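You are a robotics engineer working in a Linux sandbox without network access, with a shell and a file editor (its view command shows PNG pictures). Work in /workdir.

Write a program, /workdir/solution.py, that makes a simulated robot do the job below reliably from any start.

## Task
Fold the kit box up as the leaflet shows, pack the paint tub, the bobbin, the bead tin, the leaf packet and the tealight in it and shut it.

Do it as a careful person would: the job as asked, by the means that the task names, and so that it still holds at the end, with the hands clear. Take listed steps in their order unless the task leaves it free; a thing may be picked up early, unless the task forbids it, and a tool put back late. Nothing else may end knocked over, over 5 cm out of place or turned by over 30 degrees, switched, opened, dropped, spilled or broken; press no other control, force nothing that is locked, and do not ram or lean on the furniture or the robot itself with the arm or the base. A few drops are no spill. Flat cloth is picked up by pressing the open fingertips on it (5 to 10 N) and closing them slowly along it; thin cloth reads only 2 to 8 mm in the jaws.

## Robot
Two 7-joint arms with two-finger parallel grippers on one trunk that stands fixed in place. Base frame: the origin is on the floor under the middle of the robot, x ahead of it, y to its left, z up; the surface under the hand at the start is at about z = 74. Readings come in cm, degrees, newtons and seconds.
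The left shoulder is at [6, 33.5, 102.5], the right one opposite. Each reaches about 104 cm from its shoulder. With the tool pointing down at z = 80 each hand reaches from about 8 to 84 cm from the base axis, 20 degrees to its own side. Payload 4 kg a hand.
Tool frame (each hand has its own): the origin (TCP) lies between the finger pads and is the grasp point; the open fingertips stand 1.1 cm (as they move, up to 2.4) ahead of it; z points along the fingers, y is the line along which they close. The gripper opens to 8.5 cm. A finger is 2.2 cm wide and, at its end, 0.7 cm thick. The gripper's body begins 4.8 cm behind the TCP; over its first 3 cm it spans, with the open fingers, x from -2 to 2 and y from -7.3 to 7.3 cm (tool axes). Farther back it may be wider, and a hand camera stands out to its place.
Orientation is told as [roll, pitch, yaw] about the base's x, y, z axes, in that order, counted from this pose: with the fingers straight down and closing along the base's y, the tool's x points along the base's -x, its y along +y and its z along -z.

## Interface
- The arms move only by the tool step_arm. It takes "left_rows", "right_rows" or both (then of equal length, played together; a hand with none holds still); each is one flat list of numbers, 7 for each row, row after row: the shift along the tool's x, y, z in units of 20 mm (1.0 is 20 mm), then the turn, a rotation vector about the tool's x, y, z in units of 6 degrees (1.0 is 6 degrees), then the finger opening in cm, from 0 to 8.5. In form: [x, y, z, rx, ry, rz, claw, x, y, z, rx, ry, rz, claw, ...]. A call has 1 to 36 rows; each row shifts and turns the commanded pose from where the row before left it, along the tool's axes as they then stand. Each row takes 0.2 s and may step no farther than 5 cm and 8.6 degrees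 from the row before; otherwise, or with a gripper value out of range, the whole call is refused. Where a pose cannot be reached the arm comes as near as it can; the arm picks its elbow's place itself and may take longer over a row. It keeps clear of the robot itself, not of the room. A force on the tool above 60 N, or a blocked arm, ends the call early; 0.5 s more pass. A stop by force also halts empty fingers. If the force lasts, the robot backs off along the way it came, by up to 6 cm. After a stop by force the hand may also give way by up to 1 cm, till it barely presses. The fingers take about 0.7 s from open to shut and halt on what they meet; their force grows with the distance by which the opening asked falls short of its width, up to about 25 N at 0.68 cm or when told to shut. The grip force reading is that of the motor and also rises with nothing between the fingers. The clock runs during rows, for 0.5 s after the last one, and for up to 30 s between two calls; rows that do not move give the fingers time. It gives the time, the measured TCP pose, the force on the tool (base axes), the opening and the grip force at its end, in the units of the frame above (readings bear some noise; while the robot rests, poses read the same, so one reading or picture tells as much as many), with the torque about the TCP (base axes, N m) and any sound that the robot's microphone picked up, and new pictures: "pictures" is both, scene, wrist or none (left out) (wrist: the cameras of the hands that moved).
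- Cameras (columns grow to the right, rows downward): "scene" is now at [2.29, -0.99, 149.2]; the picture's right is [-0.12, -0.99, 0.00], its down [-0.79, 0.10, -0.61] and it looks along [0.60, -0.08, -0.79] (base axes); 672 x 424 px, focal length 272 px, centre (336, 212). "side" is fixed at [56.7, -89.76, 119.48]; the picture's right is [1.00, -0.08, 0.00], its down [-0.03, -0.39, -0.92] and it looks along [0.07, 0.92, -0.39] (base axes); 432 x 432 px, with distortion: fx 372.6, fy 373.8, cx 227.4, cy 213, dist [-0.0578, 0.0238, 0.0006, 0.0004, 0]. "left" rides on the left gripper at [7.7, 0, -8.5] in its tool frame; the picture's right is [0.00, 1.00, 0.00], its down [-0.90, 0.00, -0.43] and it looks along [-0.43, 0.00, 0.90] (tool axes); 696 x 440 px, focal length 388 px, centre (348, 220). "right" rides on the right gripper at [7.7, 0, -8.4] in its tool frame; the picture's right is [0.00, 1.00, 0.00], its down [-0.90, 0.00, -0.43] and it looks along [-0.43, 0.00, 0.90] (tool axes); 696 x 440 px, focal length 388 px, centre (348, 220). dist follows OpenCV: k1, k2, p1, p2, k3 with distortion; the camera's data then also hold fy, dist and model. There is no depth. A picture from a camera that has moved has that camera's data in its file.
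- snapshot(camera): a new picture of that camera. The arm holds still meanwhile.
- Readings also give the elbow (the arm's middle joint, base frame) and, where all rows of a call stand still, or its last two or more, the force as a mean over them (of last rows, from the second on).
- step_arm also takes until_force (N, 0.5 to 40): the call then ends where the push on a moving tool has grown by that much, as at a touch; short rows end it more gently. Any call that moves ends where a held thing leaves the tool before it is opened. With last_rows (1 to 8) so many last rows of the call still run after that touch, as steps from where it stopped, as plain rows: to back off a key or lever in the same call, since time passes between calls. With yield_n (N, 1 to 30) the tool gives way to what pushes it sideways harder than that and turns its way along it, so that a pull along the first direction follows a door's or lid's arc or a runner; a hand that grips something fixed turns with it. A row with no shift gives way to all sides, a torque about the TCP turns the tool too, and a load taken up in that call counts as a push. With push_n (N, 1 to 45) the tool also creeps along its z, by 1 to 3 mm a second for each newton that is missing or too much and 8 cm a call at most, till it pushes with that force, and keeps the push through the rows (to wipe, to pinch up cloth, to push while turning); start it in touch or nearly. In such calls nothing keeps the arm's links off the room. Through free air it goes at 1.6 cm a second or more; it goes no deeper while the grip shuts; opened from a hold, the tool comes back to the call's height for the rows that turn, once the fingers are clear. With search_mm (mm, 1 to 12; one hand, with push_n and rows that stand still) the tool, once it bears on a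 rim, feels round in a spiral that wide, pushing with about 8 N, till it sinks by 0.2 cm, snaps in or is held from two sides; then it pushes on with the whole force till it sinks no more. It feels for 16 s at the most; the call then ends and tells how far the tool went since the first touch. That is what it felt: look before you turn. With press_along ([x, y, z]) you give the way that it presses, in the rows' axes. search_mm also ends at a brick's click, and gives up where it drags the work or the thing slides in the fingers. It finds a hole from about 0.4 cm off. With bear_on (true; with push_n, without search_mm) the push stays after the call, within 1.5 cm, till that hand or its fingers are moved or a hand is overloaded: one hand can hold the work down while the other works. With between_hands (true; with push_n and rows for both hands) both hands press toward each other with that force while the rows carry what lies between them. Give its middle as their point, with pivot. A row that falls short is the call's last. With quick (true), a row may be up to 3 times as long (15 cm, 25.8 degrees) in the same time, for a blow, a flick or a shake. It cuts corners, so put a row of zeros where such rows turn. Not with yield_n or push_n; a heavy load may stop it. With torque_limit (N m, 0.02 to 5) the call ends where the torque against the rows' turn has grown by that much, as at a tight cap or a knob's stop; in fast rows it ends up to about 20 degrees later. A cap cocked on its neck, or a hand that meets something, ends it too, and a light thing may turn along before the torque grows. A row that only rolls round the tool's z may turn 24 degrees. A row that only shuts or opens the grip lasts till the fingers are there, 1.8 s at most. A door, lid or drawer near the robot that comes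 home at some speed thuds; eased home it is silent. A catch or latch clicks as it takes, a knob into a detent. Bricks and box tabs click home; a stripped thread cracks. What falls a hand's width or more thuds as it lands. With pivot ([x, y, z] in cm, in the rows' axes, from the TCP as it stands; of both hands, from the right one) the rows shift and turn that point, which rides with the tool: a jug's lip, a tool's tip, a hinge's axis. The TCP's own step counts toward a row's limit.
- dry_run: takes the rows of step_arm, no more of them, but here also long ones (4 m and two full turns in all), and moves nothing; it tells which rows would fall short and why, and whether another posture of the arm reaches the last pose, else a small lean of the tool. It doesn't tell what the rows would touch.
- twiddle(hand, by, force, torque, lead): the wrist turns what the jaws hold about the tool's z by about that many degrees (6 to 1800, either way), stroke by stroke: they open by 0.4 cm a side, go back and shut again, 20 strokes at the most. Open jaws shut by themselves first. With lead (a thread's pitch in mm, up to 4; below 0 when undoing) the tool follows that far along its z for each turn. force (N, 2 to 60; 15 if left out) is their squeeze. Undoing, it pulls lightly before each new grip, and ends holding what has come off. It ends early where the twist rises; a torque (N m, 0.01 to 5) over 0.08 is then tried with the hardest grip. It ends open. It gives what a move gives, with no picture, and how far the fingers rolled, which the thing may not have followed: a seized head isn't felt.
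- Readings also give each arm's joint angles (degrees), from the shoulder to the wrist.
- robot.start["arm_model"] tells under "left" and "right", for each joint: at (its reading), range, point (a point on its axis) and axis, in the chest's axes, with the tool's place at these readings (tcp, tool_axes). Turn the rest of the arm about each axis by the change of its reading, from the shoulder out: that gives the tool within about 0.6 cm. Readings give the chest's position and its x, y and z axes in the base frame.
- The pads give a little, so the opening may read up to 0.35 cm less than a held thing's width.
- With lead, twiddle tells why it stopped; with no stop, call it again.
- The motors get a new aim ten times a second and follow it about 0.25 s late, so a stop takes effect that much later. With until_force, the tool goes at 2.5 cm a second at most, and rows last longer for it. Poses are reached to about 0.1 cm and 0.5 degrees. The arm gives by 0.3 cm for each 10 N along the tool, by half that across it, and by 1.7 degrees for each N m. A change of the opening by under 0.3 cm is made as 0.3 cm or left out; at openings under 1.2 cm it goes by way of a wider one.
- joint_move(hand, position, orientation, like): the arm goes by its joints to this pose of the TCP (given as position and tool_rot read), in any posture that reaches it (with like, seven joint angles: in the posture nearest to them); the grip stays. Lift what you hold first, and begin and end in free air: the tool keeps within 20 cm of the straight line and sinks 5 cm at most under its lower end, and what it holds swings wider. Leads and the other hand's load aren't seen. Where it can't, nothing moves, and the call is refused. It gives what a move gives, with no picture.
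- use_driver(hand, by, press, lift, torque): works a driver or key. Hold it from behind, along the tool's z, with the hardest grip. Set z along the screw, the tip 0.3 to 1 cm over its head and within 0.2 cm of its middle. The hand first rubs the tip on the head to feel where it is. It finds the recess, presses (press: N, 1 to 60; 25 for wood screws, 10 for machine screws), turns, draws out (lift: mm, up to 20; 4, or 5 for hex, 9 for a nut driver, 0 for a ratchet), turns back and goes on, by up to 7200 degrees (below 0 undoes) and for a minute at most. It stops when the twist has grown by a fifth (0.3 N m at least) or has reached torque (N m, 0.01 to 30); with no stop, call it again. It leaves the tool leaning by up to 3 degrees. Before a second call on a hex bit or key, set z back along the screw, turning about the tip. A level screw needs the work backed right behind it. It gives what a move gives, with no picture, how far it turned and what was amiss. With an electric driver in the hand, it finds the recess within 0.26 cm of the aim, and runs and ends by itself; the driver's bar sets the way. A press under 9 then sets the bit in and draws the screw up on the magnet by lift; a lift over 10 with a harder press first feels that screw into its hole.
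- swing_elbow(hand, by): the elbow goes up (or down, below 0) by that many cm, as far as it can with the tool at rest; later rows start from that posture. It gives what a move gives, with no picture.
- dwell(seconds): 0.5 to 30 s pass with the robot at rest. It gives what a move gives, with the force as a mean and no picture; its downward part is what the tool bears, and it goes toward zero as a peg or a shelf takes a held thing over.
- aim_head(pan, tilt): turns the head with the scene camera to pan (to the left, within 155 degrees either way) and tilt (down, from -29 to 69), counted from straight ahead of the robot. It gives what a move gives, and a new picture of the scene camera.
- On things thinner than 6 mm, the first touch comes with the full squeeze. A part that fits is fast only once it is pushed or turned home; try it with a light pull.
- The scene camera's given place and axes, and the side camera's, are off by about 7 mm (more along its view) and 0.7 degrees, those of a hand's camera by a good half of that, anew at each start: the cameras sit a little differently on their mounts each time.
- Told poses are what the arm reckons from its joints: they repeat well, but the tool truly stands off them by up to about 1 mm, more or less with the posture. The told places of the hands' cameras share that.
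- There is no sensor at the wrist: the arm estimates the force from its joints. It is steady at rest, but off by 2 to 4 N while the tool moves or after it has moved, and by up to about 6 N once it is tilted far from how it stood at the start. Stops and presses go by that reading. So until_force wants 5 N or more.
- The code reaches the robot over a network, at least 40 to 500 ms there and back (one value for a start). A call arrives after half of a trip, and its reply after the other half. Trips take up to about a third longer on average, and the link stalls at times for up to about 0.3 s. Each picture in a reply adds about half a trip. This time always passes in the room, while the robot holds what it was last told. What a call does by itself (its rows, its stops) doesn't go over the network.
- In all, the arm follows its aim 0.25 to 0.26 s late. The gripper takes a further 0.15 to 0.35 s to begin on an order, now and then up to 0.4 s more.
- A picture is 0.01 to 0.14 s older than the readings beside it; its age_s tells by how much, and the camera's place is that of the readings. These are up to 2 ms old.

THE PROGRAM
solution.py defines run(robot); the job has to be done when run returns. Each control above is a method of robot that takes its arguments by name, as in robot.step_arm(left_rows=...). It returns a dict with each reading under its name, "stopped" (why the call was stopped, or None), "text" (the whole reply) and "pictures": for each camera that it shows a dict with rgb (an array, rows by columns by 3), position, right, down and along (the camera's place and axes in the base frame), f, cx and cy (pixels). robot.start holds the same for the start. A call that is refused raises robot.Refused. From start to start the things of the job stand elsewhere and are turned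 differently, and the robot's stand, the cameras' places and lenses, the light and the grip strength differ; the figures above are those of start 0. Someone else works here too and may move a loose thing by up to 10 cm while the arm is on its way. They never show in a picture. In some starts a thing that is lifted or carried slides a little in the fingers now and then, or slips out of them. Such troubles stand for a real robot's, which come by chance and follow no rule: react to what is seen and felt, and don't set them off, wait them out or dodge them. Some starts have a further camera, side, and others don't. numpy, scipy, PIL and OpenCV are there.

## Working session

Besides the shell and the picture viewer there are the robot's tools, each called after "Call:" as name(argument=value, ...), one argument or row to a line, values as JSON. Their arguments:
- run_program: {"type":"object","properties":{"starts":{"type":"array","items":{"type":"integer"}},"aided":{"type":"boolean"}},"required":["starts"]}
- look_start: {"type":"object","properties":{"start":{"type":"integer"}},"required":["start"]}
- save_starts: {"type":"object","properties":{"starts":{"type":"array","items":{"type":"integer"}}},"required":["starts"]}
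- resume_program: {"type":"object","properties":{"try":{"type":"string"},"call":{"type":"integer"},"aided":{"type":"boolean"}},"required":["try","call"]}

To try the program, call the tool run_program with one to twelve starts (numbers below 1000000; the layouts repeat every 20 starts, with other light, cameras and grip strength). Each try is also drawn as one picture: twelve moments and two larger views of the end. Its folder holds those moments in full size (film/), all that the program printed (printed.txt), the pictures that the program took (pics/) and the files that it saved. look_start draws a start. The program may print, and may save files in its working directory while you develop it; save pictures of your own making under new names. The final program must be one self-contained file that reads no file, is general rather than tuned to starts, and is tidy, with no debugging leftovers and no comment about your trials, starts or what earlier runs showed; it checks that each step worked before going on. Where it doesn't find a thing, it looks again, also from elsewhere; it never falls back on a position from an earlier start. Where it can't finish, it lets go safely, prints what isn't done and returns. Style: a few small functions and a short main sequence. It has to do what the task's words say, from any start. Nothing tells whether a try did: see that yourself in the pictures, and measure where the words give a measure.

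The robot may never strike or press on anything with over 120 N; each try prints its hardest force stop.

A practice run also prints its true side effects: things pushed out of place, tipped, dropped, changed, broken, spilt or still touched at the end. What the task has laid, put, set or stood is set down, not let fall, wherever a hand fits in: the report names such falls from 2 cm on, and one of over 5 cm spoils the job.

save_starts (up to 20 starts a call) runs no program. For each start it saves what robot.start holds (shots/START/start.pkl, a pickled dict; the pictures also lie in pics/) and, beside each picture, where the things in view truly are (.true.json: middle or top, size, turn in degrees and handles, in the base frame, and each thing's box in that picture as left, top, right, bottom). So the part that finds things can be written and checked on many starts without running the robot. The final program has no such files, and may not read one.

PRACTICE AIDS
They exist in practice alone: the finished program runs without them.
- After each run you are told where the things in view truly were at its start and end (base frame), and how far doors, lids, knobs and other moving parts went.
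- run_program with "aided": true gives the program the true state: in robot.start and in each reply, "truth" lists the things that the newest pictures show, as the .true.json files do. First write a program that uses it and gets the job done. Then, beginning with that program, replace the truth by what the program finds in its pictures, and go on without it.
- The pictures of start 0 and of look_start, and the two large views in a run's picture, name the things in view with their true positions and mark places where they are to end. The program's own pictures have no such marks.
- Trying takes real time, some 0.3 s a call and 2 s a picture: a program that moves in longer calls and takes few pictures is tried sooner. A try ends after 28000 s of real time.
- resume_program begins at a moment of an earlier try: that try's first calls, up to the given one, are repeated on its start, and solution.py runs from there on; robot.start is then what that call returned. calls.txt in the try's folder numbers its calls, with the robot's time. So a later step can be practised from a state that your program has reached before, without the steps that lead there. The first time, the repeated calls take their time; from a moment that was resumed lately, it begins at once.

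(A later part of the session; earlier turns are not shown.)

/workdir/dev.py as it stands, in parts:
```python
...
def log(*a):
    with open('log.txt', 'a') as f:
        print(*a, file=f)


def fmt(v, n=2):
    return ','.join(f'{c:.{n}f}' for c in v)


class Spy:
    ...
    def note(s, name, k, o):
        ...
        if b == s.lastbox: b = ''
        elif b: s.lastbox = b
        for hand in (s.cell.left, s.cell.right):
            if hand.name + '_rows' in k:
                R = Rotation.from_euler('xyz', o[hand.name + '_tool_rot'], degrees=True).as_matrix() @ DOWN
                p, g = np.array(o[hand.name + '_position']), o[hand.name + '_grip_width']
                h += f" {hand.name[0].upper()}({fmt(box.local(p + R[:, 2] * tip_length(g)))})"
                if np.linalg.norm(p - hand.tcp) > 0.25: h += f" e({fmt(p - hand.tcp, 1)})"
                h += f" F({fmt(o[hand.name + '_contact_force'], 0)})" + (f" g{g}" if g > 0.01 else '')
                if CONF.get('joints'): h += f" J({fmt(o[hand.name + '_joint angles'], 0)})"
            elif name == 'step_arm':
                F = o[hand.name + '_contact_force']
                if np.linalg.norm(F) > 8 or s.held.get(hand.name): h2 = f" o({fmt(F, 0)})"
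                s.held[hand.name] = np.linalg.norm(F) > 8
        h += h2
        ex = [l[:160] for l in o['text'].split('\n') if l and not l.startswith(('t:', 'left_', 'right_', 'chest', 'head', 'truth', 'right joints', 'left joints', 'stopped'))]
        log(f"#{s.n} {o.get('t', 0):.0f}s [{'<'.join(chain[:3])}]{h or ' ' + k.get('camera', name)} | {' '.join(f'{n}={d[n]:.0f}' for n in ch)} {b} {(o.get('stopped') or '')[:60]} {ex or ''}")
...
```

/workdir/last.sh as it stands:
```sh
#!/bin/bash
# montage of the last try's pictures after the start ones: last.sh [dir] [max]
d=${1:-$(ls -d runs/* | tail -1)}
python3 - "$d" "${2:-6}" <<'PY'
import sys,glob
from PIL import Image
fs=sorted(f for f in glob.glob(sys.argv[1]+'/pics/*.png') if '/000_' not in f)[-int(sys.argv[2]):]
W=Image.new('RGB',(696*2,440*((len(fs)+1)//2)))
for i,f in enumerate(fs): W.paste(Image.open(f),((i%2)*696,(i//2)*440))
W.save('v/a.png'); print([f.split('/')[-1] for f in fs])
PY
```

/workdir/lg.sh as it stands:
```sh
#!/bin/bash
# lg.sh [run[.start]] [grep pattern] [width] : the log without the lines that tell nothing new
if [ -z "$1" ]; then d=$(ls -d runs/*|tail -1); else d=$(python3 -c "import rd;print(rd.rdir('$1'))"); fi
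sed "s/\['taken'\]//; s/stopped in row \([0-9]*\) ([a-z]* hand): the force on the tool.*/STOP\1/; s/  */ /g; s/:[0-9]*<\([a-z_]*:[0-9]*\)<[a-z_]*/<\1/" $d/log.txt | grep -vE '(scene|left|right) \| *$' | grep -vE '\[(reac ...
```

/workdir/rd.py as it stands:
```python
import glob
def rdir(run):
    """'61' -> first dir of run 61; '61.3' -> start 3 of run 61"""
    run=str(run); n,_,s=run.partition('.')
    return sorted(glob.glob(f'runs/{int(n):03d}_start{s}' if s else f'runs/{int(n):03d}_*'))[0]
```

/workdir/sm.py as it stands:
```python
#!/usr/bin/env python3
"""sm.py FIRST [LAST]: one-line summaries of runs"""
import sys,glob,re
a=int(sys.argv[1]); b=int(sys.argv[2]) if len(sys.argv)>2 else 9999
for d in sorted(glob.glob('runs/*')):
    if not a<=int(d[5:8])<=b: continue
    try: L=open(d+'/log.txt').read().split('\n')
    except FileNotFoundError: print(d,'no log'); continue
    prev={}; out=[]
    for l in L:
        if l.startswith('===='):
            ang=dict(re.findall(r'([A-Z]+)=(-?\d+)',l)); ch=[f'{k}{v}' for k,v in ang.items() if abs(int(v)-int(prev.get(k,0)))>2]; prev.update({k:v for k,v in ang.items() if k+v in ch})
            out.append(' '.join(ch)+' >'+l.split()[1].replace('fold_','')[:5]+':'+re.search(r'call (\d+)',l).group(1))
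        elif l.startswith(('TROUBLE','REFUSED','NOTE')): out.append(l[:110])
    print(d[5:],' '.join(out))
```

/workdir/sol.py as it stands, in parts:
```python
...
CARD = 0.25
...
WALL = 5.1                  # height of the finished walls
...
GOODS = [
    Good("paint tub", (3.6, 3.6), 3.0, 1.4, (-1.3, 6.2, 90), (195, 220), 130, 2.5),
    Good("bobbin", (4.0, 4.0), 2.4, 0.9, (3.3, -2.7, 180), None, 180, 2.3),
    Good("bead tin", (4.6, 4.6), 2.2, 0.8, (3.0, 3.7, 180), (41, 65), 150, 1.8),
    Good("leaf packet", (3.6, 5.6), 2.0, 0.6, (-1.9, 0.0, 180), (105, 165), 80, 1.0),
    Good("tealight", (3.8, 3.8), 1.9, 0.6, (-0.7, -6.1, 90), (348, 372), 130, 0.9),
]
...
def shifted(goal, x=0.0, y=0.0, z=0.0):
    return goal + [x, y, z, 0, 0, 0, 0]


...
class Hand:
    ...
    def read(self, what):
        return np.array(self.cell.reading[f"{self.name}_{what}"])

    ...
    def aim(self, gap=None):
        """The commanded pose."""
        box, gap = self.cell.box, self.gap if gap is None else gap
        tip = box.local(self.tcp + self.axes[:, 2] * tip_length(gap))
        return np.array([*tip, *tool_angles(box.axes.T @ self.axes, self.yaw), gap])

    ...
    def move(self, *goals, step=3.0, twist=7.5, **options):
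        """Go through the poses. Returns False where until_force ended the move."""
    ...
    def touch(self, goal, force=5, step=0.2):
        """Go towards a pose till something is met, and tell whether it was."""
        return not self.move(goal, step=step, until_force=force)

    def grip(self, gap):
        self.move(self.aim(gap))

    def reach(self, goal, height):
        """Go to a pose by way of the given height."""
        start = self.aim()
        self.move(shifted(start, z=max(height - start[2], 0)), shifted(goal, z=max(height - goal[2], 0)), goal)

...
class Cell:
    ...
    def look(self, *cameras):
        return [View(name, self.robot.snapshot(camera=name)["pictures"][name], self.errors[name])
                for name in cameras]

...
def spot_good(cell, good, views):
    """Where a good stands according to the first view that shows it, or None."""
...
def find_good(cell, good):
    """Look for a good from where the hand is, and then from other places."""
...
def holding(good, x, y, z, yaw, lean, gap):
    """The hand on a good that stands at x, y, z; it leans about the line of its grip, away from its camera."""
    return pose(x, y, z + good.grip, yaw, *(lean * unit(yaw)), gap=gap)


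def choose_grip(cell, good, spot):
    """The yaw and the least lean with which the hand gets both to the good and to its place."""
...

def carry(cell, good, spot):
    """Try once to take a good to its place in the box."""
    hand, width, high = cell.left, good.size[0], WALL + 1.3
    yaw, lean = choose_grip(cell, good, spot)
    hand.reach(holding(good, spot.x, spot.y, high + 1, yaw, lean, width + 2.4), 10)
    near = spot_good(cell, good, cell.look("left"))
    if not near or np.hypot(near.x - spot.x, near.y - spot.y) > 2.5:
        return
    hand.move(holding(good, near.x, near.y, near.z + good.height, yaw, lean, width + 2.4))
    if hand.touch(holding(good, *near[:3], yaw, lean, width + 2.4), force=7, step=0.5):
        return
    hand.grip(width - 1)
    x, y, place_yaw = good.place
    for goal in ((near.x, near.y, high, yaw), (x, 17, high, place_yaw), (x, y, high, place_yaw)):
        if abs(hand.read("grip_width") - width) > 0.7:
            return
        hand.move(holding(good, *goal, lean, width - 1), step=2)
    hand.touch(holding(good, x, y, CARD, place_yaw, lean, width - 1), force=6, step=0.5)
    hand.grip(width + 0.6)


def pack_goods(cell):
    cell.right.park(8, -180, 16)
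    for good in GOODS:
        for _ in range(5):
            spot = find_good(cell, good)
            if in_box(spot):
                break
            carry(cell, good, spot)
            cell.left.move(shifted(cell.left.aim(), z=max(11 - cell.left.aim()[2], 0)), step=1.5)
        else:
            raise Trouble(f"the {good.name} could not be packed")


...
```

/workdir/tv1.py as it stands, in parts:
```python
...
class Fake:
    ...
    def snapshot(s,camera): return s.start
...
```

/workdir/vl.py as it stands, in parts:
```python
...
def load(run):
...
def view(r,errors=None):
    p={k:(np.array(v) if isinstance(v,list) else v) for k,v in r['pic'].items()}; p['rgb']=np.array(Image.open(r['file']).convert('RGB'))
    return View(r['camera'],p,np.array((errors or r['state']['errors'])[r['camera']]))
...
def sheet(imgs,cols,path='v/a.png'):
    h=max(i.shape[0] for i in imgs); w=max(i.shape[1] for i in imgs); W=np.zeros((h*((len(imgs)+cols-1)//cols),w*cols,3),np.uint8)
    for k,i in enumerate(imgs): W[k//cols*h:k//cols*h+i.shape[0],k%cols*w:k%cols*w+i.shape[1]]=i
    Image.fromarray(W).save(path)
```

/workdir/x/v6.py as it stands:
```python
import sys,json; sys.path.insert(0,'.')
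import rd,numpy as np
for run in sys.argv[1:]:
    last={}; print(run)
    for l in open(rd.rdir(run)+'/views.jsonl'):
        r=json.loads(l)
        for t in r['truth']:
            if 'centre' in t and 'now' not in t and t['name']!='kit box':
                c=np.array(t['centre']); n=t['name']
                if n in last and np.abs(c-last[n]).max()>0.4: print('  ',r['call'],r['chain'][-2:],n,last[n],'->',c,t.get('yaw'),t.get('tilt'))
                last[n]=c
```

```bash
cd /workdir && ./sm.py 72 | cut -c1-330; python3 x/v6.py 72.1 72.4 72.7 72.8 72.11 72.13 72.14 72.19 | grep -v -E "find_good|shut_box" | cut -c1-170; ./lg.sh 72.11 '.' 170 | sed -n '/==== pack_goods/,/==== shut/p' | sed -n '28,45p'; sed -n '335,338p' runs/072_start11/calls.txt | cut -c1-300; cat runs/072_start11/printed.txt
```

```text
072_start1  >surve:0  >sides:28 RS85 RFE-16 RBE-16 LS84 LFE-14 LBE-14 >ears:76 RFE89 RBE88 LFE88 LBE89 >front:122 RS89 LS88 FW89 WT84 IW95 >back:170 BW39 >lid_e:200 FL57 RW90 LW88 >set_t:266 BW36 >pack_:282  >shut_:362 LID92 FL87 >done:389
072_start11  >surve:0  >sides:28 RS84 RFE-14 RBE-14 LS84 LFE-13 LBE-13 >ears:76 RFE91 RBE89 LFE88 LBE88 >front:122 RS89 LS89 WT85 IW94 FW90 >back:170 BW39 >lid_e:200 FL57 RW89 LW90 >set_t:266  >pack_:282  >shut_:362 LID93 FL87 >done:389
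072_start13  >surve:0  >sides:28 RS84 RFE-20 RBE-20 LS83 LFE-11 LBE-11 >ears:76 RFE89 RBE89 LFE87 LBE88 >front:122 RS89 LS89 LFE90 WT83 IW96 FW89 >back:172 BW39 >lid_e:202 FL56 RW89 LW88 >set_t:268 BW35 >pack_:284  >shut_:363 LID92 FL87 >done:390
072_start14  >surve:0  >sides:28 RS85 RFE-14 RBE-14 LS84 LFE-13 LBE-13 >ears:76 RFE90 RBE89 LFE88 LBE89 >front:122 RS89 LS88 WT82 FW90 IW97 >back:179 BW40 >lid_e:209 FL57 RW90 LW89 >set_t:275 BW37 >pack_:291  >shut_:367 LID93 FL87 >done:394
072_start19  >surve:0  >sides:28 RS84 RFE-16 RBE-16 LS83 LFE-11 LBE-11 >ears:76 RFE89 RBE89 LFE90 LBE89 >front:122 RS89 LS89 FW90 WT81 IW98 >back:170 BW39 >lid_e:200 FL56 RW90 LW88 >set_t:266  >pack_:282  >shut_:373 WT85 IW94 LID92 FL87 >done:400
072_start4  >surve:0  >sides:28 RS86 RFE-20 RBE-20 LS85 LFE-13 LBE-13 >ears:76 RFE90 RBE89 LFE89 LBE89 >front:122 RS89 LS88 WT82 IW97 FW90 >back:170 BW40 >lid_e:200 FL56 RW91 LW90 >set_t:266 BW37 >pack_:282  >shut_:364 WT85 IW94 LID92 FL87 >done:391
072_start7  >surve:0  >sides:28 RS84 RFE-16 RBE-16 LS83 LFE-11 LBE-11 >ears:76 RFE89 RBE88 LFE88 LBE88 >front:122 RS89 LS88 FW89 WT83 IW96 >back:170 BW39 >lid_e:200 FL55 RW89 LW88 >set_t:266 BW36 >pack_:282  >shut_:358 LID93 FL87 >done:385
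072_start8  >surve:0  >sides:28 RS84 RFE-17 RBE-17 LS83 LFE-12 LBE-12 >ears:76 RFE88 RBE88 LFE87 LBE89 >front:122 RS89 LS88 LFE90 FW89 WT83 IW96 >back:171 BW39 >lid_e:201 FL55 RW88 LW89 >set_t:267 BW36 >pack_:283  >shut_:365 WT87 IW92 LID93 FL87 >done:392
72.1
72.4
72.7
72.8
72.11
72.13
72.14
72.19
#325 706s [grip<carry:868] L(3.16,3.73,1.38) F(1,-0,0) g5.25 | box(0.11,0.08) y-0.2 
#326 708s [pack_goods:879] L(3.07,3.74,11.07) F(0,-1,0) g5.25 | 
#337 728s [carry:858<pack_goods:878] L(-4.74,34.22,3.51) F(0,0,1) g6.07 | 
#338 729s [touch<carry:859] L(-4.73,34.22,1.58) F(0,-1,1) g6.07 | 
#339 732s [grip<carry:861] L(-4.71,34.19,1.14) F(-0,0,7) g3.15 | ['heard: crack']
#340 733s [carry:866<pack_goods:878] L(-4.71,34.29,7.02) F(-0,0,-0) g3.15 | 
#341 736s [carry:866<pack_goods:878] L(-1.92,16.99,6.97) F(0,0,-0) g3.15 | 
#342 739s [carry:866<pack_goods:878] L(-1.77,-0.04,7.13) F(0,-0,0) g3.15 | 
#343 742s [touch<carry:867] L(-1.82,0.00,0.91) F(-1,-0,1) g3.15 | 
#344 744s [grip<carry:868] L(-1.83,0.00,1.02) F(-1,-0,1) g4.22 | 
#345 746s [pack_goods:879] L(-1.91,-0.02,11.04) F(1,0,-0) g4.22 | 
#352 752s [carry:858<pack_goods:878] L(-4.73,24.09,3.37) F(-1,0,0) g6.22 | 
#353 754s [touch<carry:859] L(-4.67,24.21,1.45) F(2,-1,0) g6.22 | 
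#354 756s [grip<carry:861] L(-4.67,24.20,1.06) F(2,-1,-0) g3.59 | 
#355 758s [carry:866<pack_goods:878] L(-4.78,24.19,6.94) F(0,0,-0) g3.59 | 
#356 761s [carry:866<pack_goods:878] L(-0.62,17.09,7.26) F(0,0,-0) g3.59 | 
#357 764s [carry:866<pack_goods:878] L(-0.63,-6.09,7.08) F(0,0,0) g3.59 | 
#358 768s [touch<carry:867] L(-0.71,-6.18,0.89) F(0,0,0) g3.59 | 
335 726.3 s step_arm
336 726.5 s snapshot
337 727.8 s step_arm
338 729.4 s step_arm
```

```bash
cd /workdir && for s in 1 4 7 8 11 13 14 19; do echo "== $s"; grep -E "grip<carry|grip:[0-9]*<carry" runs/072_start$s/log.txt | awk 'NR%2==1' | sed 's/.*L(/L(/' | tr '\n' ' ' | cut -c1-260; echo; done; grep -h "heard\|left the tool" runs/072_start*/log.txt | sed 's/^#[0-9]* [0-9]*s //; s/L(.*|//; s/R(.*|//' | sed 's/[A-Z]*=[-0-9]* //g; s/box([^)]*) y[-0-9.]*//' | sed 's/row [0-9]*/row/' | cut -c1-150 | sort | uniq -c
```

```text
== 1
L(15.54,34.28,1.92) F(-1,-1,-1) g3.6 |     L(15.61,24.48,1.41) F(1,1,2) g3.96 |     L(8.07,29.52,1.27) F(-2,-1,1) g4.6 |     L(0.48,34.30,1.15) F(-1,0,1) g3.48 |     L(0.38,24.01,1.07) F(-1,-0,2) g3.72 |     

== 4
L(13.87,35.23,1.91) F(0,0,1) g3.6 |     L(13.68,25.28,1.40) F(1,2,-0) g3.96 |     L(6.32,30.36,1.23) F(0,2,2) g4.59 |     L(-1.15,35.44,1.16) F(-0,1,4) g3.33 |     L(-1.22,24.85,1.07) F(-2,4,2) g3.72 |     

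== 7
L(15.54,34.45,1.85) F(-2,2,1) g3.6 |     L(15.48,24.47,1.35) F(-1,1,-1) g3.96 |     L(8.09,29.41,1.12) F(-3,1,-2) g4.61 |     L(0.60,34.70,1.13) F(-1,1,2) g3.44 |     L(0.46,24.09,1.15) F(-0,-1,-0) g3.73 |     

== 8
L(15.52,34.83,1.82) F(-0,1,0) g3.6 |     L(15.70,24.88,1.43) F(1,3,1) g3.96 |     L(7.99,29.88,1.15) F(1,-0,0) g4.61 |     L(0.61,34.98,1.06) F(-1,0,0) g3.53 |     L(0.57,24.32,1.12) F(-1,2,0) g3.74 |     

== 11
L(10.36,34.53,1.82) F(-0,0,-1) g3.59 |     L(10.27,24.48,1.41) F(-0,-1,1) g3.96 |     L(2.74,29.46,1.15) F(-0,1,0) g4.59 |     L(-4.71,34.19,1.14) F(-0,0,7) g3.15 |    ['heard: crack'] L(-4.67,24.20,1.06) F(2,-1,-0) g3.59 |     

== 13
L(13.89,35.47,1.97) F(-1,1,-0) g3.6 |     L(14.26,25.63,1.27) F(-3,1,1) g3.96 |     L(6.46,30.38,1.21) F(-1,1,1) g4.61 |     L(-1.20,35.12,1.19) F(-0,2,2) g3.28 |     L(-0.77,24.55,1.04) F(-0,0,-1) g3.72 |     

== 14
L(7.67,34.64,1.84) F(1,-2,0) g3.6 |     L(6.77,24.72,1.36) F(0,-1,2) g3.92 |     L(-0.22,30.15,1.24) F(2,-1,1) g4.61 |     L(-7.31,35.64,1.15) F(0,0,1) g3.51 |     L(-8.06,25.40,1.04) F(-0,-1,1) g3.72 |     

== 19
L(10.39,34.70,1.89) F(-1,2,0) g3.6 |     L(10.55,24.76,1.37) F(-1,0,2) g3.96 |     L(2.96,29.71,1.17) F(-1,1,1) g4.6 |     L(-4.54,34.81,1.13) F(-0,2,2) g3.36 |     L(-4.60,24.27,1.19) F(-1,1,4) g3.72 |     

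      1 [grip:191<carry:861<pack_goods]     ['heard: crack']
      3 [lock_front:648<fold_front:671]    ['heard: click, click']
      5 [press:203<lock_front:655<fold_front]    ['heard: click, click']
      2 [roll_inner_wall:634<fold_front:670]   stopped in row (left hand): the held thing left the tool; 
      1 [roll_inner_wall:634<fold_front:670]   stopped in row (left hand): the held thing left the tool;  
```

```bash
cd /workdir && python3 - <<'E'
s=open('dev.py').read()
s=s.replace('''(f" g{g}" if g > 0.01 else '')''','''(f" g{g}" if g > 0.01 else '') + (f" f{o[hand.name + '_finger_force']:.0f}" if g > 0.3 and o[hand.name + '_finger_force'] > 1.5 else '')''')
open('dev.py','w').write(s)
E
cat > x/g1.py <<'E'
def test(cell):
    h=cell.left
    base=h.aim(4.4)
    for ask in (3.7,3.6,3.5,3.45,3.4,3.3,3.2,3.1,3.0,2.9,2.8):
        h.move(base); h.grip(4.4); h.grip(ask)
        log('ASK',ask,h.read('grip_width'),h.read('finger_force'),cell.reading['text'].count('crack'))
        if ask in (3.6,3.5,3.4):
            h.move(shifted(h.aim(),z=1.5),step=1); 
            o=cell.robot.snapshot(camera='left'); log('  Z',[t['centre'] for t in o['truth'] if t['name']=='leaf packet'] ,h.read('grip_width'),h.read('finger_force'))
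            h.move(shifted(h.aim(),z=-1.5),step=1)
TEST=[test]
E
./mkd.py from=72.11:338 test=x/g1.py
```

```text
resume 072_start11 call 338
```

Call:
resume_program(
  try="072_start11",
  call=338,
  aided=true,
)

```text
start 11: the program ran to its end; ended at 797 s after 45 calls; force stops 0; side effects: kit leaves is still touched; picture: runs/073_start11/film.png
truly, at the start (base frame, cm): kit box middle [47.5, -18.0, 74.1], turned -90.0 degrees; paint tub middle [56.0, 16.0, 76.4], turned -90.0 degrees; kit box inside top [47.7, -18.0, 74.3], turned -90.0 degrees; bobbin middle [56.0, 6.0, 76.1], turned -90.0 degrees; bead tin middle [48.5, 11.0, 76.0], turned -90.0 degrees; leaf packet middle [41.0, 16.0, 75.9], turned -90.0 degrees; tealight middle [41.0, 5.5, 76.4], turned -90.0 degrees; kit box right side middle [47.5, -30.1, 74.1], turned to 0.0 degrees (shut 90.0, open 0.0); kit box back wall middle [57.2, -18.0, 74.1], turned to -0.0 degrees (shut 90.0, open 0.0); kit box right back ear middle [57.1, -30.1, 74.1], turned to 0.0 degrees (shut 90.0, open 0.0); kit box front wall middle [37.9, -18.0, 74.1], turned to -0.0 degrees (shut 90.0, open 0.0); kit box right front ear middle [37.8, -30.1, 74.1], turned to -0.0 degrees (shut 90.0, open 0.0); goods work board middle [48.5, 11.0, 74.4], turned -90.0 degrees; kit box wall top middle [35.1, -18.0, 74.1], turned to -0.0 degrees (shut 90.0, open 0.0); kit box left side middle [47.5, -5.9, 74.1], turned to 0.0 degrees (shut 90.0, open 0.0); kit box lid middle [66.3, -18.0, 74.1], turned to 0.0 degrees (shut 90.0, open 0.0)
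truly, at the end (base frame, cm): kit box middle [45.9, -18.5, 74.1], turned -90.0 degrees; paint tub middle [44.4, -12.4, 75.8], turned -90.0 degrees; kit box inside top [46.0, -18.5, 74.3], turned -90.0 degrees; bobbin middle [49.2, -21.4, 75.5], turned -90.0 degrees; bead tin middle [49.0, -14.9, 75.4], turned -91.0 degrees; leaf packet middle [40.2, 16.0, 75.9], turned -90.0 degrees; tealight middle [41.0, 5.5, 76.4], turned -90.0 degrees; goods work board middle [48.5, 11.0, 74.4], turned -90.0 degrees; kit box right lid wing middle [61.5, -27.7, 82.7], turned to 88.7 degrees (shut 90.0, open 0.0); kit box right back ear middle [52.8, -25.4, 76.6], turned to 88.1 degrees (shut 90.0, open 0.0); kit box right side middle [45.9, -28.2, 76.6], turned to 88.9 degrees (shut 90.0, open 0.0); kit box lid middle [62.3, -18.4, 81.1], turned to -0.1 degrees (shut 90.0, open 0.0); kit box lid flap middle [67.5, -18.4, 87.1], turned to 56.6 degrees (shut 90.0, open 0.0); kit box left side middle [45.8, -8.8, 76.6], turned to 88.9 degrees (shut 90.0, open 0.0); kit box right front ear middle [39.1, -25.4, 76.7], turned to 89.6 degrees (shut 90.0, open 0.0); kit box back wall middle [55.0, -18.5, 75.6], turned to 36.9 degrees (shut 90.0, open 0.0)
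truly, parts that move: kit box right side turns from 90 (shut) to 0 (open) degrees: 0 at the start, 0 to 148.7 on the way, 88.9 at the end; kit box back wall turns from 90 (shut) to 0 (open) degrees: -0 at the start, -0.1 to 90.9 on the way, 36.9 at the end; kit box right back ear turns from 90 (shut) to 0 (open) degrees: 0 at the start, -35.5 to 163.1 on the way, 88.1 at the end; kit box front wall turns from 90 (shut) to 0 (open) degrees: -0 at the start, -0 to 90.9 on the way, 89.4 at the end; kit box right front ear turns from 90 (shut) to 0 (open) degrees: -0 at the start, -35.6 to 163 on the way, 89.6 at the end; kit box wall top turns from 90 (shut) to 0 (open) degrees: -0 at the start, -0 to 97.6 on the way, 84.4 at the end; kit box left side turns from 90 (shut) to 0 (open) degrees: 0 at the start, 0 to 147.8 on the way, 88.9 at the end; kit box lid turns from 90 (shut) to 0 (open) degrees: 0 at the start, -0.1 to 3.4 on the way, -0.1 at the end
```

```bash
cd /workdir && ./lg.sh "" 'ASK|  Z'
```

```text
ASK 3.7 3.66 0.1 0
ASK 3.6 3.59 1.2 0
ASK 3.5 3.55 2.6 0
ASK 3.45 3.55 3.7 0
ASK 3.4 3.51 15.1 0
ASK 3.3 3.44 2.8 0
ASK 3.2 3.48 1.5 0
ASK 3.1 3.4 2.2 0
ASK 3.0 3.26 1.4 0
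ASK 2.9 3.18 1.6 0
ASK 2.8 3.03 3.2 0
runs/073_start11 383 796.9 s step_arm 12:42:02
```

```bash
cd /workdir && cut -c1-150 runs/073_start11/log.txt | sed 's/\[[^]]*\]//' | head -70; ./last.sh "" 4
```

```text
==== test (after call 338) 
#339 731s  L(-4.72,34.20,1.27) F(0,-1,1) g4.48 | LS=89 RS=89 RFE=90 RBE=88 BW=37 RW=89 FL=57 box(0.11,0.08) y-0.2  
#340 732s  L(-4.72,34.20,1.27) F(0,-1,1) g4.48 |    
#341 733s  L(-4.72,34.20,1.16) F(-0,-1,1) g3.66 |    
ASK 3.7 3.66 0.1 0
#342 734s  L(-4.72,34.20,1.27) F(0,-1,1) g4.48 |    
#343 735s  L(-4.72,34.20,1.27) F(0,-1,1) g4.48 |    
#344 736s  L(-4.72,34.20,1.15) F(-0,-1,1) g3.59 |    
ASK 3.6 3.59 1.2 0
#345 737s  L(-4.77,34.23,2.63) F(-0,-1,-0) g3.59 |    
#346 0s  left |    ['taken']
  Z ] 3.59 0.5
#347 739s  L(-4.75,34.25,1.12) F(0,0,1) g3.59 |    
#348 740s  L(-4.74,34.25,1.23) F(0,0,1) g4.4 |    
#349 741s  L(-4.74,34.25,1.23) F(0,0,1) g4.4 |    
#350 743s  L(-4.74,34.25,1.12) F(0,0,1) g3.55 f3 |    
ASK 3.5 3.55 2.6 0
#351 744s  L(-4.77,34.20,2.66) F(1,0,-0) g3.55 f2 |    
#352 0s  left |    ['taken']
  Z ] 3.55 2.5
#353 745s  L(-4.72,34.20,1.13) F(1,1,0) g3.55 f3 |    
#354 746s  L(-4.72,34.20,1.26) F(1,1,0) g4.44 |    
#355 747s  L(-4.72,34.20,1.26) F(1,0,0) g4.44 |    
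#356 749s  L(-4.73,34.20,1.15) F(1,0,0) g3.55 f4 |    
ASK 3.45 3.55 3.7 0
#357 750s  L(-4.72,34.20,1.26) F(1,0,0) g4.44 |    
#358 751s  L(-4.72,34.20,1.26) F(1,0,0) g4.44 |    
#359 752s  L(-4.72,34.20,1.15) F(1,0,0) g3.51 f15 |    
ASK 3.4 3.51 15.1 0
#360 754s  L(-4.68,34.21,2.80) F(1,0,3) g3.44 |   stopped in row 2 (left hand): the held thing left the tool;  
#361 755s  L(-4.75,34.20,2.76) F(1,0,5) g3.48 |    
#362 0s  left |    ['taken']
  Z ] 3.48 1.1
#363 758s  L(-4.75,34.17,2.57) e(-0.0,-0.0,1.4) F(-6,3,36) g3.55 f10 |    
#364 761s  L(-4.82,34.14,1.39) F(-1,-0,5) g4.74 f2 |    
#365 762s  L(-4.81,34.14,1.40) F(-1,-0,4) g4.74 |    
#366 763s  L(-4.68,34.19,1.24) F(-1,2,4) g3.44 f3 |    
ASK 3.3 3.44 2.8 0
#367 765s  L(-4.63,34.22,1.64) e(0.1,0.0,0.3) F(0,-0,2) g4.74 |    
#368 766s  L(-4.62,34.22,1.64) F(-0,-0,3) g4.74 |    
#369 768s  L(-4.78,34.20,1.53) F(-2,2,6) g3.48 |    
ASK 3.2 3.48 1.5 0
#370 770s  L(-4.80,34.18,1.08) F(1,0,5) g4.77 |    
#371 771s  L(-4.79,34.18,1.08) F(1,0,4) g4.77 |    
#372 772s  L(-4.83,34.21,0.90) e(-0.1,-0.0,-0.2) F(-1,1,5) g3.4 f2 |    
ASK 3.1 3.4 2.2 0
#373 775s  L(-4.70,34.19,1.21) F(1,-0,3) g4.77 |    
#374 776s  L(-4.70,34.19,1.22) F(1,-1,3) g4.77 |    
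#375 779s  L(-4.80,34.20,1.18) F(1,0,4) g3.18 |   stopped in row 1 (left hand): the held thing left the tool;  
#376 780s  L(-4.85,34.20,1.06) F(-1,0,6) g3.26 |    
ASK 3.0 3.26 1.4 0
#377 783s  L(-4.70,34.20,1.27) F(1,-0,3) g4.74 |    
#378 784s  L(-4.70,34.20,1.27) F(1,-0,3) g4.74 |    
#379 787s  L(-4.75,34.17,1.22) F(1,0,4) g3.15 |   stopped in row 1 (left hand): the held thing left the tool;  
#380 788s  L(-4.81,34.17,1.12) F(-1,0,4) g3.18 f2 |    
ASK 2.9 3.18 1.6 0
#381 790s  L(-4.77,34.17,1.30) F(0,0,3) g4.77 |    
#382 791s  L(-4.77,34.17,1.30) F(0,0,3) g4.77 |    
#383 797s  L(-4.80,34.19,1.17) F(-0,1,6) g3.03 f3 |    
ASK 2.8 3.03 3.2 0
==== done (after call 383) LS=89 RS=89 RFE=90 RBE=88 BW=37 RW=89 FL=57
['394_left.png', '400_left.png', '410_left.png']
```

View /workdir/v/a.png

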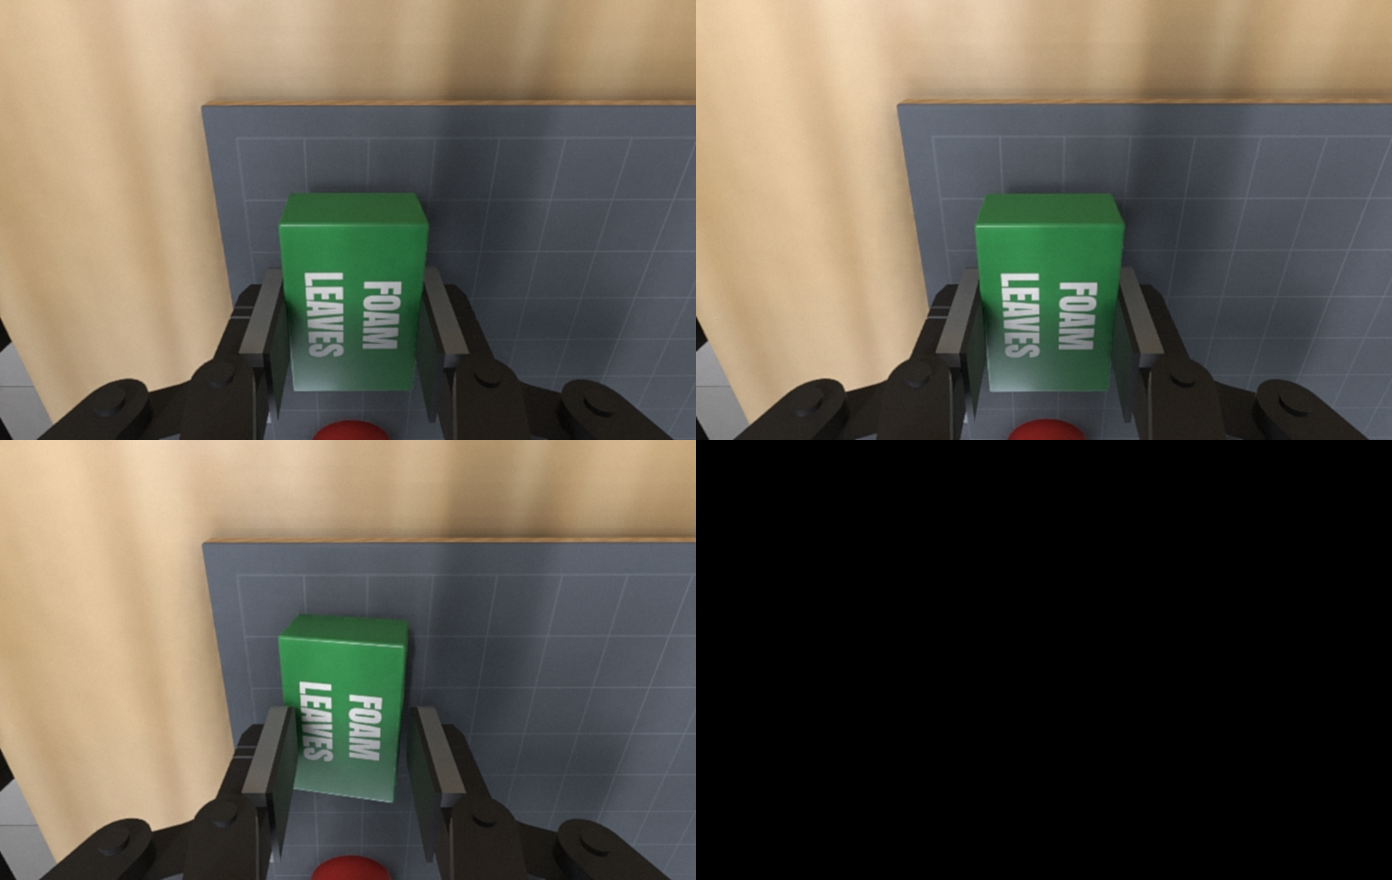

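```bash
cd /workdir
python3 - <<'E'
s=open('sol.py').read()
def rep(a,b,n=1):
    global s
    assert s.count(a)==n,(a,s.count(a))
    s=s.replace(a,b)
a=s.index('def carry(cell, good, spot):'); b=s.index('def pack_goods(cell):')
s=s[:a]+'''def holds(hand):
    return hand.read("finger_force") > 1.2


def clasp(hand, width):
    """Close on a good no harder than it takes to feel it, since a full grip crushes the light ones."""
    for squeeze in (0.1, 0.15, 0.22, 0.3):
        hand.grip(width - squeeze)
        if hand.read("finger_force") > 2:
            return True
        hand.grip(width + 0.6)
    return False


def carry(cell, good, spot):
    """Try once to take a good to its place in the box."""
    hand, width, high = cell.left, good.size[0], WALL + 1.3
    yaw, lean = choose_grip(cell, good, spot)
    hand.reach(holding(good, spot.x, spot.y, high + 1, yaw, lean, width + 2.4), 10)
    near = spot_good(cell, good, cell.look("left"))
    if not near or np.hypot(near.x - spot.x, near.y - spot.y) > 2.5:
        return
    hand.move(holding(good, near.x, near.y, near.z + good.height, yaw, lean, width + 2.4))
    if hand.touch(holding(good, near.x, near.y, near.z + 0.4, yaw, lean, width + 2.4), force=7, step=0.5):
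        return
    if not clasp(hand, width):
        return
    x, y, place_yaw = good.place
    for goal in ((near.x, near.y, high, yaw), (x, 17, high, place_yaw), (x, y, high, place_yaw)):
        hand.move(holding(good, *goal, lean, hand.gap), step=2)
        if not holds(hand):
            return
    hand.touch(holding(good, x, y, CARD, place_yaw, lean, hand.gap), force=6, step=0.5)
    hand.grip(width + 0.6)


'''+s[b:]
rep('3.0, 1.4, (-1.3','3.0, 1.0, (-1.3'); rep('2.4, 0.9, (3.3','2.4, 0.5, (3.3'); rep('2.2, 0.8, (3.0','2.2, 0.4, (3.0'); rep('2.0, 0.6, (-1.9','2.0, 0.3, (-1.9'); rep('1.9, 0.6, (-0.7','1.9, 0.3, (-0.7')
open('sol.py','w').write(s)
E
cat > x/g2.py <<'E'
def test(cell):
    h=cell.left
    h.move(shifted(h.aim(),z=9))
    for k in range(14):
        good=GOODS[3+k%2]
        good=good._replace(place=(3+7*(k%2)-5*(k//2%2), 27+3*(k//2%2), good.place[2]))
        spot=find_good(cell,good)
        log('TRY',k,good.name,fmt(spot))
        carry(cell,good,spot)
        h.move(shifted(h.aim(), z=max(11 - h.aim()[2], 0)), step=1.5)
TEST=[test]
E
./mkd.py from=72.11:338 test=x/g2.py
```

```text
resume 072_start11 call 338
```

Call:
resume_program(
  try="072_start11",
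  call=338,
  aided=true,
)

```text
start 11: the program ran to its end; ended at 975 s after 168 calls; force stops 0; side effects: none; picture: runs/074_start11/film.png
truly, at the start (base frame, cm): kit box middle [47.5, -18.0, 74.1], turned -90.0 degrees; paint tub middle [56.0, 16.0, 76.4], turned -90.0 degrees; kit box inside top [47.7, -18.0, 74.3], turned -90.0 degrees; bobbin middle [56.0, 6.0, 76.1], turned -90.0 degrees; bead tin middle [48.5, 11.0, 76.0], turned -90.0 degrees; leaf packet middle [41.0, 16.0, 75.9], turned -90.0 degrees; tealight middle [41.0, 5.5, 76.4], turned -90.0 degrees; kit box right side middle [47.5, -30.1, 74.1], turned to 0.0 degrees (shut 90.0, open 0.0); kit box back wall middle [57.2, -18.0, 74.1], turned to -0.0 degrees (shut 90.0, open 0.0); kit box right back ear middle [57.1, -30.1, 74.1], turned to 0.0 degrees (shut 90.0, open 0.0); kit box front wall middle [37.9, -18.0, 74.1], turned to -0.0 degrees (shut 90.0, open 0.0); kit box right front ear middle [37.8, -30.1, 74.1], turned to -0.0 degrees (shut 90.0, open 0.0); goods work board middle [48.5, 11.0, 74.4], turned -90.0 degrees; kit box wall top middle [35.1, -18.0, 74.1], turned to -0.0 degrees (shut 90.0, open 0.0); kit box left side middle [47.5, -5.9, 74.1], turned to 0.0 degrees (shut 90.0, open 0.0); kit box lid middle [66.3, -18.0, 74.1], turned to 0.0 degrees (shut 90.0, open 0.0)
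truly, at the end (base frame, cm): kit box middle [45.9, -18.5, 74.1], turned -90.0 degrees; paint tub middle [44.4, -12.4, 75.8], turned -90.0 degrees; kit box inside top [46.0, -18.5, 74.3], turned -90.0 degrees; bobbin middle [49.2, -21.4, 75.5], turned -90.0 degrees; bead tin middle [49.0, -14.9, 75.4], turned -91.0 degrees; leaf packet middle [49.1, 7.9, 75.9], turned 179.0 degrees; tealight middle [55.9, 8.5, 76.4], turned -90.0 degrees; goods work board middle [48.5, 11.0, 74.4], turned -90.0 degrees; kit box right lid wing middle [61.5, -27.7, 82.7], turned to 88.7 degrees (shut 90.0, open 0.0); kit box left lid wing middle [61.3, -9.2, 82.7], turned to 89.4 degrees (shut 90.0, open 0.0); kit box right back ear middle [52.8, -25.4, 76.6], turned to 88.1 degrees (shut 90.0, open 0.0); kit box right side middle [45.9, -28.2, 76.6], turned to 88.9 degrees (shut 90.0, open 0.0); kit box left side middle [45.8, -8.8, 76.6], turned to 88.9 degrees (shut 90.0, open 0.0); kit box left back ear middle [52.8, -11.5, 76.6], turned to 87.3 degrees (shut 90.0, open 0.0); kit box lid middle [62.3, -18.4, 81.1], turned to -0.1 degrees (shut 90.0, open 0.0); kit box lid flap middle [67.5, -18.4, 87.1], turned to 56.6 degrees (shut 90.0, open 0.0)
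truly, parts that move: kit box right side turns from 90 (shut) to 0 (open) degrees: 0 at the start, 0 to 88.9 on the way, 88.9 at the end; kit box back wall turns from 90 (shut) to 0 (open) degrees: -0 at the start, -0 to 36.9 on the way, 36.9 at the end; kit box right back ear turns from 90 (shut) to 0 (open) degrees: 0 at the start, 0 to 88.1 on the way, 88.1 at the end; kit box front wall turns from 90 (shut) to 0 (open) degrees: -0 at the start, -0 to 89.4 on the way, 89.4 at the end; kit box right front ear turns from 90 (shut) to 0 (open) degrees: -0 at the start, -0 to -0 on the way, -0 at the end; kit box wall top turns from 90 (shut) to 0 (open) degrees: -0 at the start, -0 to 84.4 on the way, 84.4 at the end; kit box left side turns from 90 (shut) to 0 (open) degrees: 0 at the start, 0 to 88.9 on the way, 88.9 at the end; kit box lid turns from 90 (shut) to 0 (open) degrees: 0 at the start, -0.1 to 0 on the way, -0.1 at the end
```

```bash
cd /workdir && ./lg.sh "" 'TRY|clasp|left the|heard|TROUB' | sed 's/\[[^]]*\]//' | cut -c1-130
```

```text
TRY 0 leaf packet -4.75,34.28,0.90,89.69
#346 738s  L(-4.74,34.19,1.22) F(0,0,0) g3.55 f3 | 
TRY 1 tealight -4.89,24.24,0.90,5.96
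#359 761s  L(-4.67,24.11,1.16) F(0,0,-0) g3.77 | 
#360 762s  L(-4.67,24.11,1.27) F(0,0,-0) g4.48 | 
#361 763s  L(-4.67,24.11,1.17) F(0,0,0) g3.77 f2 | 
TRY 2 leaf packet 3.76,26.92,0.90,0.98
#374 785s  L(3.29,26.81,1.11) F(-0,-0,0) g3.59 | 
#375 787s  L(3.29,26.81,1.19) F(-0,-0,0) g4.14 | 
#376 789s  L(3.30,26.81,1.17) F(-0,-0,0) g3.77 f2 | stopped in row 1 (left hand): the held thing left the tool; 
#377 790s  L(3.31,26.79,1.17) F(0,0,0) g3.44 | 
#378 791s  L(3.32,26.81,1.25) F(0,0,0) g4.25 | 
#379 793s  L(3.32,26.81,1.16) F(0,0,0) g3.44 | 
#380 794s  L(3.32,26.82,1.15) F(0,-0,0) g4.25 | 
#381 795s  L(3.33,26.82,1.05) F(0,-0,0) g3.33 | 
#382 797s  L(3.33,26.82,1.16) F(0,-0,0) g4.25 | 
TRY 3 tealight 10.19,27.30,0.90,19.73
TRY 4 leaf packet 3.77,26.85,0.90,179.15
#397 817s  L(3.26,26.73,1.15) F(0,0,0) g3.51 | 
#398 818s  L(3.26,26.73,1.24) F(0,0,0) g4.25 | 
#399 820s  L(3.26,26.73,1.14) F(0,0,0) g3.44 | 
#400 821s  L(3.26,26.73,1.24) F(0,0,0) g4.25 | 
#401 823s  L(3.26,26.73,1.14) F(0,0,0) g3.44 | 
#402 824s  L(3.26,26.73,1.24) F(0,0,0) g4.25 | 
#403 825s  L(3.26,26.73,1.13) F(0,0,0) g3.33 | 
#404 827s  L(3.26,26.73,1.24) F(0,0,0) g4.25 | 
TRY 5 tealight 10.18,27.38,0.90,14.11
TRY 6 leaf packet 3.74,26.73,0.90,0.56
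#419 847s  L(3.29,26.61,1.15) F(-0,-0,-0) g3.51 | 
#420 849s  L(3.29,26.61,1.24) F(-0,-0,-0) g4.25 | 
#421 850s  L(3.29,26.61,1.14) F(-0,-0,-0) g3.44 | 
#422 852s  L(3.29,26.61,1.24) F(-0,-0,-0) g4.25 | 
#423 853s  L(3.29,26.61,1.14) F(-0,-0,-0) g3.44 | 
#424 854s  L(3.29,26.61,1.24) F(-0,-0,-0) g4.25 | 
#425 856s  L(3.29,26.61,1.13) F(-0,-0,-0) g3.33 | 
#426 857s  L(3.29,26.61,1.24) F(-0,-0,-0) g4.25 | 
TRY 7 tealight 10.21,27.25,0.90,14.07
TRY 8 leaf packet 3.50,26.39,0.90,0.03
#444 886s  L(3.16,26.59,1.15) F(1,-0,-0) g3.51 | 
#445 887s  L(3.16,26.59,1.24) F(1,-0,-1) g4.25 | 
#446 888s  L(3.16,26.59,1.14) F(1,-0,-0) g3.44 | 
#447 890s  L(3.16,26.59,1.24) F(1,-0,-1) g4.25 | 
#448 891s  L(3.16,26.59,1.14) F(1,-0,-0) g3.44 | 
#449 892s  L(3.16,26.59,1.24) F(1,0,-0) g4.25 | 
#450 894s  L(3.16,26.59,1.13) F(1,0,-0) g3.33 | 
#451 895s  L(3.16,26.59,1.24) F(1,-0,-1) g4.25 | 
TRY 9 tealight 10.10,27.22,0.90,10.30
TRY 10 leaf packet 3.74,26.61,0.90,178.55
#466 917s  L(3.18,26.50,1.22) F(0,1,-0) g3.51 | 
#467 918s  L(3.18,26.50,1.31) F(0,1,-0) g4.25 | 
#468 919s  L(3.18,26.50,1.21) F(0,1,-0) g3.44 | 
#469 921s  L(3.18,26.50,1.31) F(0,1,-0) g4.25 | 
#470 922s  L(3.18,26.50,1.21) F(0,1,-0) g3.44 | 
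#471 923s  L(3.18,26.50,1.31) F(-0,1,-0) g4.25 | 
#472 924s  L(3.18,26.50,1.20) F(0,1,-0) g3.33 | 
#473 926s  L(3.18,26.50,1.31) F(0,1,-0) g4.25 | 
TRY 11 tealight 10.16,27.24,0.90,9.29
TRY 12 leaf packet 3.47,26.25,0.90,178.29
#491 954s  L(3.23,26.47,1.12) F(1,0,-0) g3.55 | 
#492 956s  L(3.23,26.47,1.21) F(1,0,-0) g4.25 | 
#493 957s  L(3.23,26.47,1.11) F(1,0,-1) g3.44 | 
#494 958s  L(3.23,26.47,1.21) F(1,0,-1) g4.25 | 
#495 960s  L(3.23,26.47,1.11) F(1,0,-1) g3.37 | 
#496 961s  L(3.23,26.47,1.21) F(1,0,-1) g4.25 | 
#497 962s  L(3.23,26.47,1.11) F(1,0,-1) g3.37 | 
#498 964s  L(3.23,26.47,1.21) F(1,0,-1) g4.25 | 
TRY 13 tealight 10.21,27.32,0.90,8.53
runs/074_start11 506 975.1 s step_arm 12:47:29
```

```bash
cd /workdir && ./lg.sh "" | sed -n '/TRY 0/,/TRY 4/p' | sed 's/<test[^]]*\]/]/' | cut -c1-150; python3 - <<'E'
from vl import *
R=load('74'); ims=[]
for r in R:
    if r['camera']=='left' and 'carry' in r['chain'][0] and len(ims)<6:
        ims.append(cv2.resize(view(r).rgb,(522,330))); print(r['call'],[(t['name'],t['centre'],t['size'],t['yaw'],t['tilt']) for t in r['truth'] if t['name'] in('leaf packet','tealight')])
sheet(ims,3)
E
```

```text
TRY 0 leaf packet -4.75,34.28,0.90,89.69
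#344 735s [carry:872] L(-4.71,34.21,3.27) F(1,0,0) g6.07 | 
#345 737s [touch<carry:873] L(-4.74,34.20,1.65) F(0,0,0) g6.07 | 
#346 738s [grip<clasp:857] L(-4.74,34.19,1.22) F(0,0,0) g3.55 f3 | 
#347 740s [carry:879] L(-4.75,34.27,6.73) F(0,-1,0) g3.55 f3 | 
#348 743s [carry:879] L(3.08,17.09,6.73) F(1,1,0) g3.55 f3 | LBE=87 LW=89 
#349 745s [carry:879] L(2.91,26.95,6.73) F(0,0,-0) g3.55 f3 | 
#350 748s [touch<carry:882] L(3.09,26.86,0.99) e(0.1,-0.1,0.4) F(-0,0,0) g3.55 f3 | STOP13
#351 750s [grip<carry:883] L(3.08,26.85,1.09) F(-0,0,0) g4.25 | 
#352 752s [test:1129] L(3.09,26.98,11.07) F(-0,1,-1) g4.25 | 
TRY 1 tealight -4.89,24.24,0.90,5.96
#357 758s [carry:872] L(-4.71,24.22,3.07) F(0,-0,0) g6.25 | IW=95 
#358 759s [touch<carry:873] L(-4.65,24.10,1.63) F(0,0,-0) g6.25 | FW=89 
#359 761s [grip<clasp:857] L(-4.67,24.11,1.16) F(0,0,-0) g3.77 | 
#360 762s [grip<clasp:860] L(-4.67,24.11,1.27) F(0,0,-0) g4.48 | 
#361 763s [grip<clasp:857] L(-4.67,24.11,1.17) F(0,0,0) g3.77 f2 | 
#362 765s [carry:879] L(-4.63,24.23,6.72) F(-1,-1,-0) g3.77 f2 | 
#363 767s [carry:879] L(9.98,17.01,6.75) F(-0,0,-1) g3.77 f2 | 
#364 769s [carry:879] L(10.06,26.99,6.68) F(1,-0,-0) g3.77 f2 | 
#365 773s [touch<carry:882] L(10.03,26.98,0.84) e(0.0,-0.0,0.3) F(-1,-0,1) g3.77 f26 | STOP13
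#366 774s [grip<carry:883] L(10.07,26.98,0.91) F(0,0,1) g4.44 | 
#367 776s [test:1129] L(10.06,27.04,11.03) F(-0,-1,-1) g4.44 | 
TRY 2 leaf packet 3.76,26.92,0.90,0.98
#372 782s [carry:872] L(3.24,26.84,3.23) F(0,-0,-0) g6.03 | 
#373 784s [touch<carry:873] L(3.29,26.81,1.53) F(-0,-0,0) g6.03 | 
#374 785s [grip<clasp:857] L(3.29,26.81,1.11) F(-0,-0,0) g3.59 | 
#375 787s [grip<clasp:860] L(3.29,26.81,1.19) F(-0,-0,0) g4.14 | 
#376 789s [grip<clasp:857] L(3.30,26.81,1.17) F(-0,-0,0) g3.77 f2 | stopped in row 1 (left hand): the held thing left the tool; 
#377 790s [grip<clasp:857] L(3.31,26.79,1.17) F(0,0,0) g3.44 | 
#378 791s [grip<clasp:860] L(3.32,26.81,1.25) F(0,0,0) g4.25 | 
#379 793s [grip<clasp:857] L(3.32,26.81,1.16) F(0,0,0) g3.44 | 
#380 794s [grip<clasp:860] L(3.32,26.82,1.15) F(0,-0,0) g4.25 | 
#381 795s [grip<clasp:857] L(3.33,26.82,1.05) F(0,-0,0) g3.33 | 
#382 797s [grip<clasp:860] L(3.33,26.82,1.16) F(0,-0,0) g4.25 | 
#383 799s [test:1129] L(3.29,26.85,11.12) F(0,-1,-0) g4.25 | 
TRY 3 tealight 10.19,27.30,0.90,19.73
#388 805s [carry:872] L(10.15,27.04,3.04) F(-0,1,-1) g6.25 | 
#389 806s [touch<carry:873] L(10.22,27.05,2.25) e(0.0,-0.0,0.6) F(1,-0,2) g6.25 | STOP3
#390 808s [test:1129] L(10.16,27.09,11.01) F(-0,-1,-1) g6.25 | 
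TRY 4 leaf packet 3.77,26.85,0.90,179.15
343 [('leaf packet', [41.0, 16.0, 75.9], [5.6, 3.6, 2.0], -90.0, 0), ('tealight', [41.0, 5.5, 76.4], [3.8, 3.8, 3.0], -90.0, 0)]
356 [('leaf packet', [49.2, 8.3, 75.9], [5.6, 3.6, 2.0], -179.0, 0), ('tealight', [41.0, 5.5, 76.4], [3.8, 3.8, 3.0], -90.0, 0)]
371 [('leaf packet', [49.2, 8.3, 75.9], [5.6, 3.6, 2.0], -179.0, 0), ('tealight', [55.9, 8.5, 76.4], [3.8, 3.8, 3.0], -90.0, 0)]
387 [('leaf packet', [49.2, 8.3, 75.9], [5.6, 3.6, 2.0], -179.0, 0), ('tealight', [55.9, 8.5, 76.4], [3.8, 3.8, 3.0], -90.0, 0)]
394 [('leaf packet', [49.2, 8.3, 75.9], [5.6, 3.6, 2.0], -179.0, 0), ('tealight', [55.9, 8.5, 76.4], [3.8, 3.8, 3.0], -90.0, 0)]
409 [('leaf packet', [49.2, 8.2, 75.9], [5.6, 3.6, 2.0], 180.0, 0), ('tealight', [55.9, 8.5, 76.4], [3.8, 3.8, 3.0], -90.0, 0)]
```

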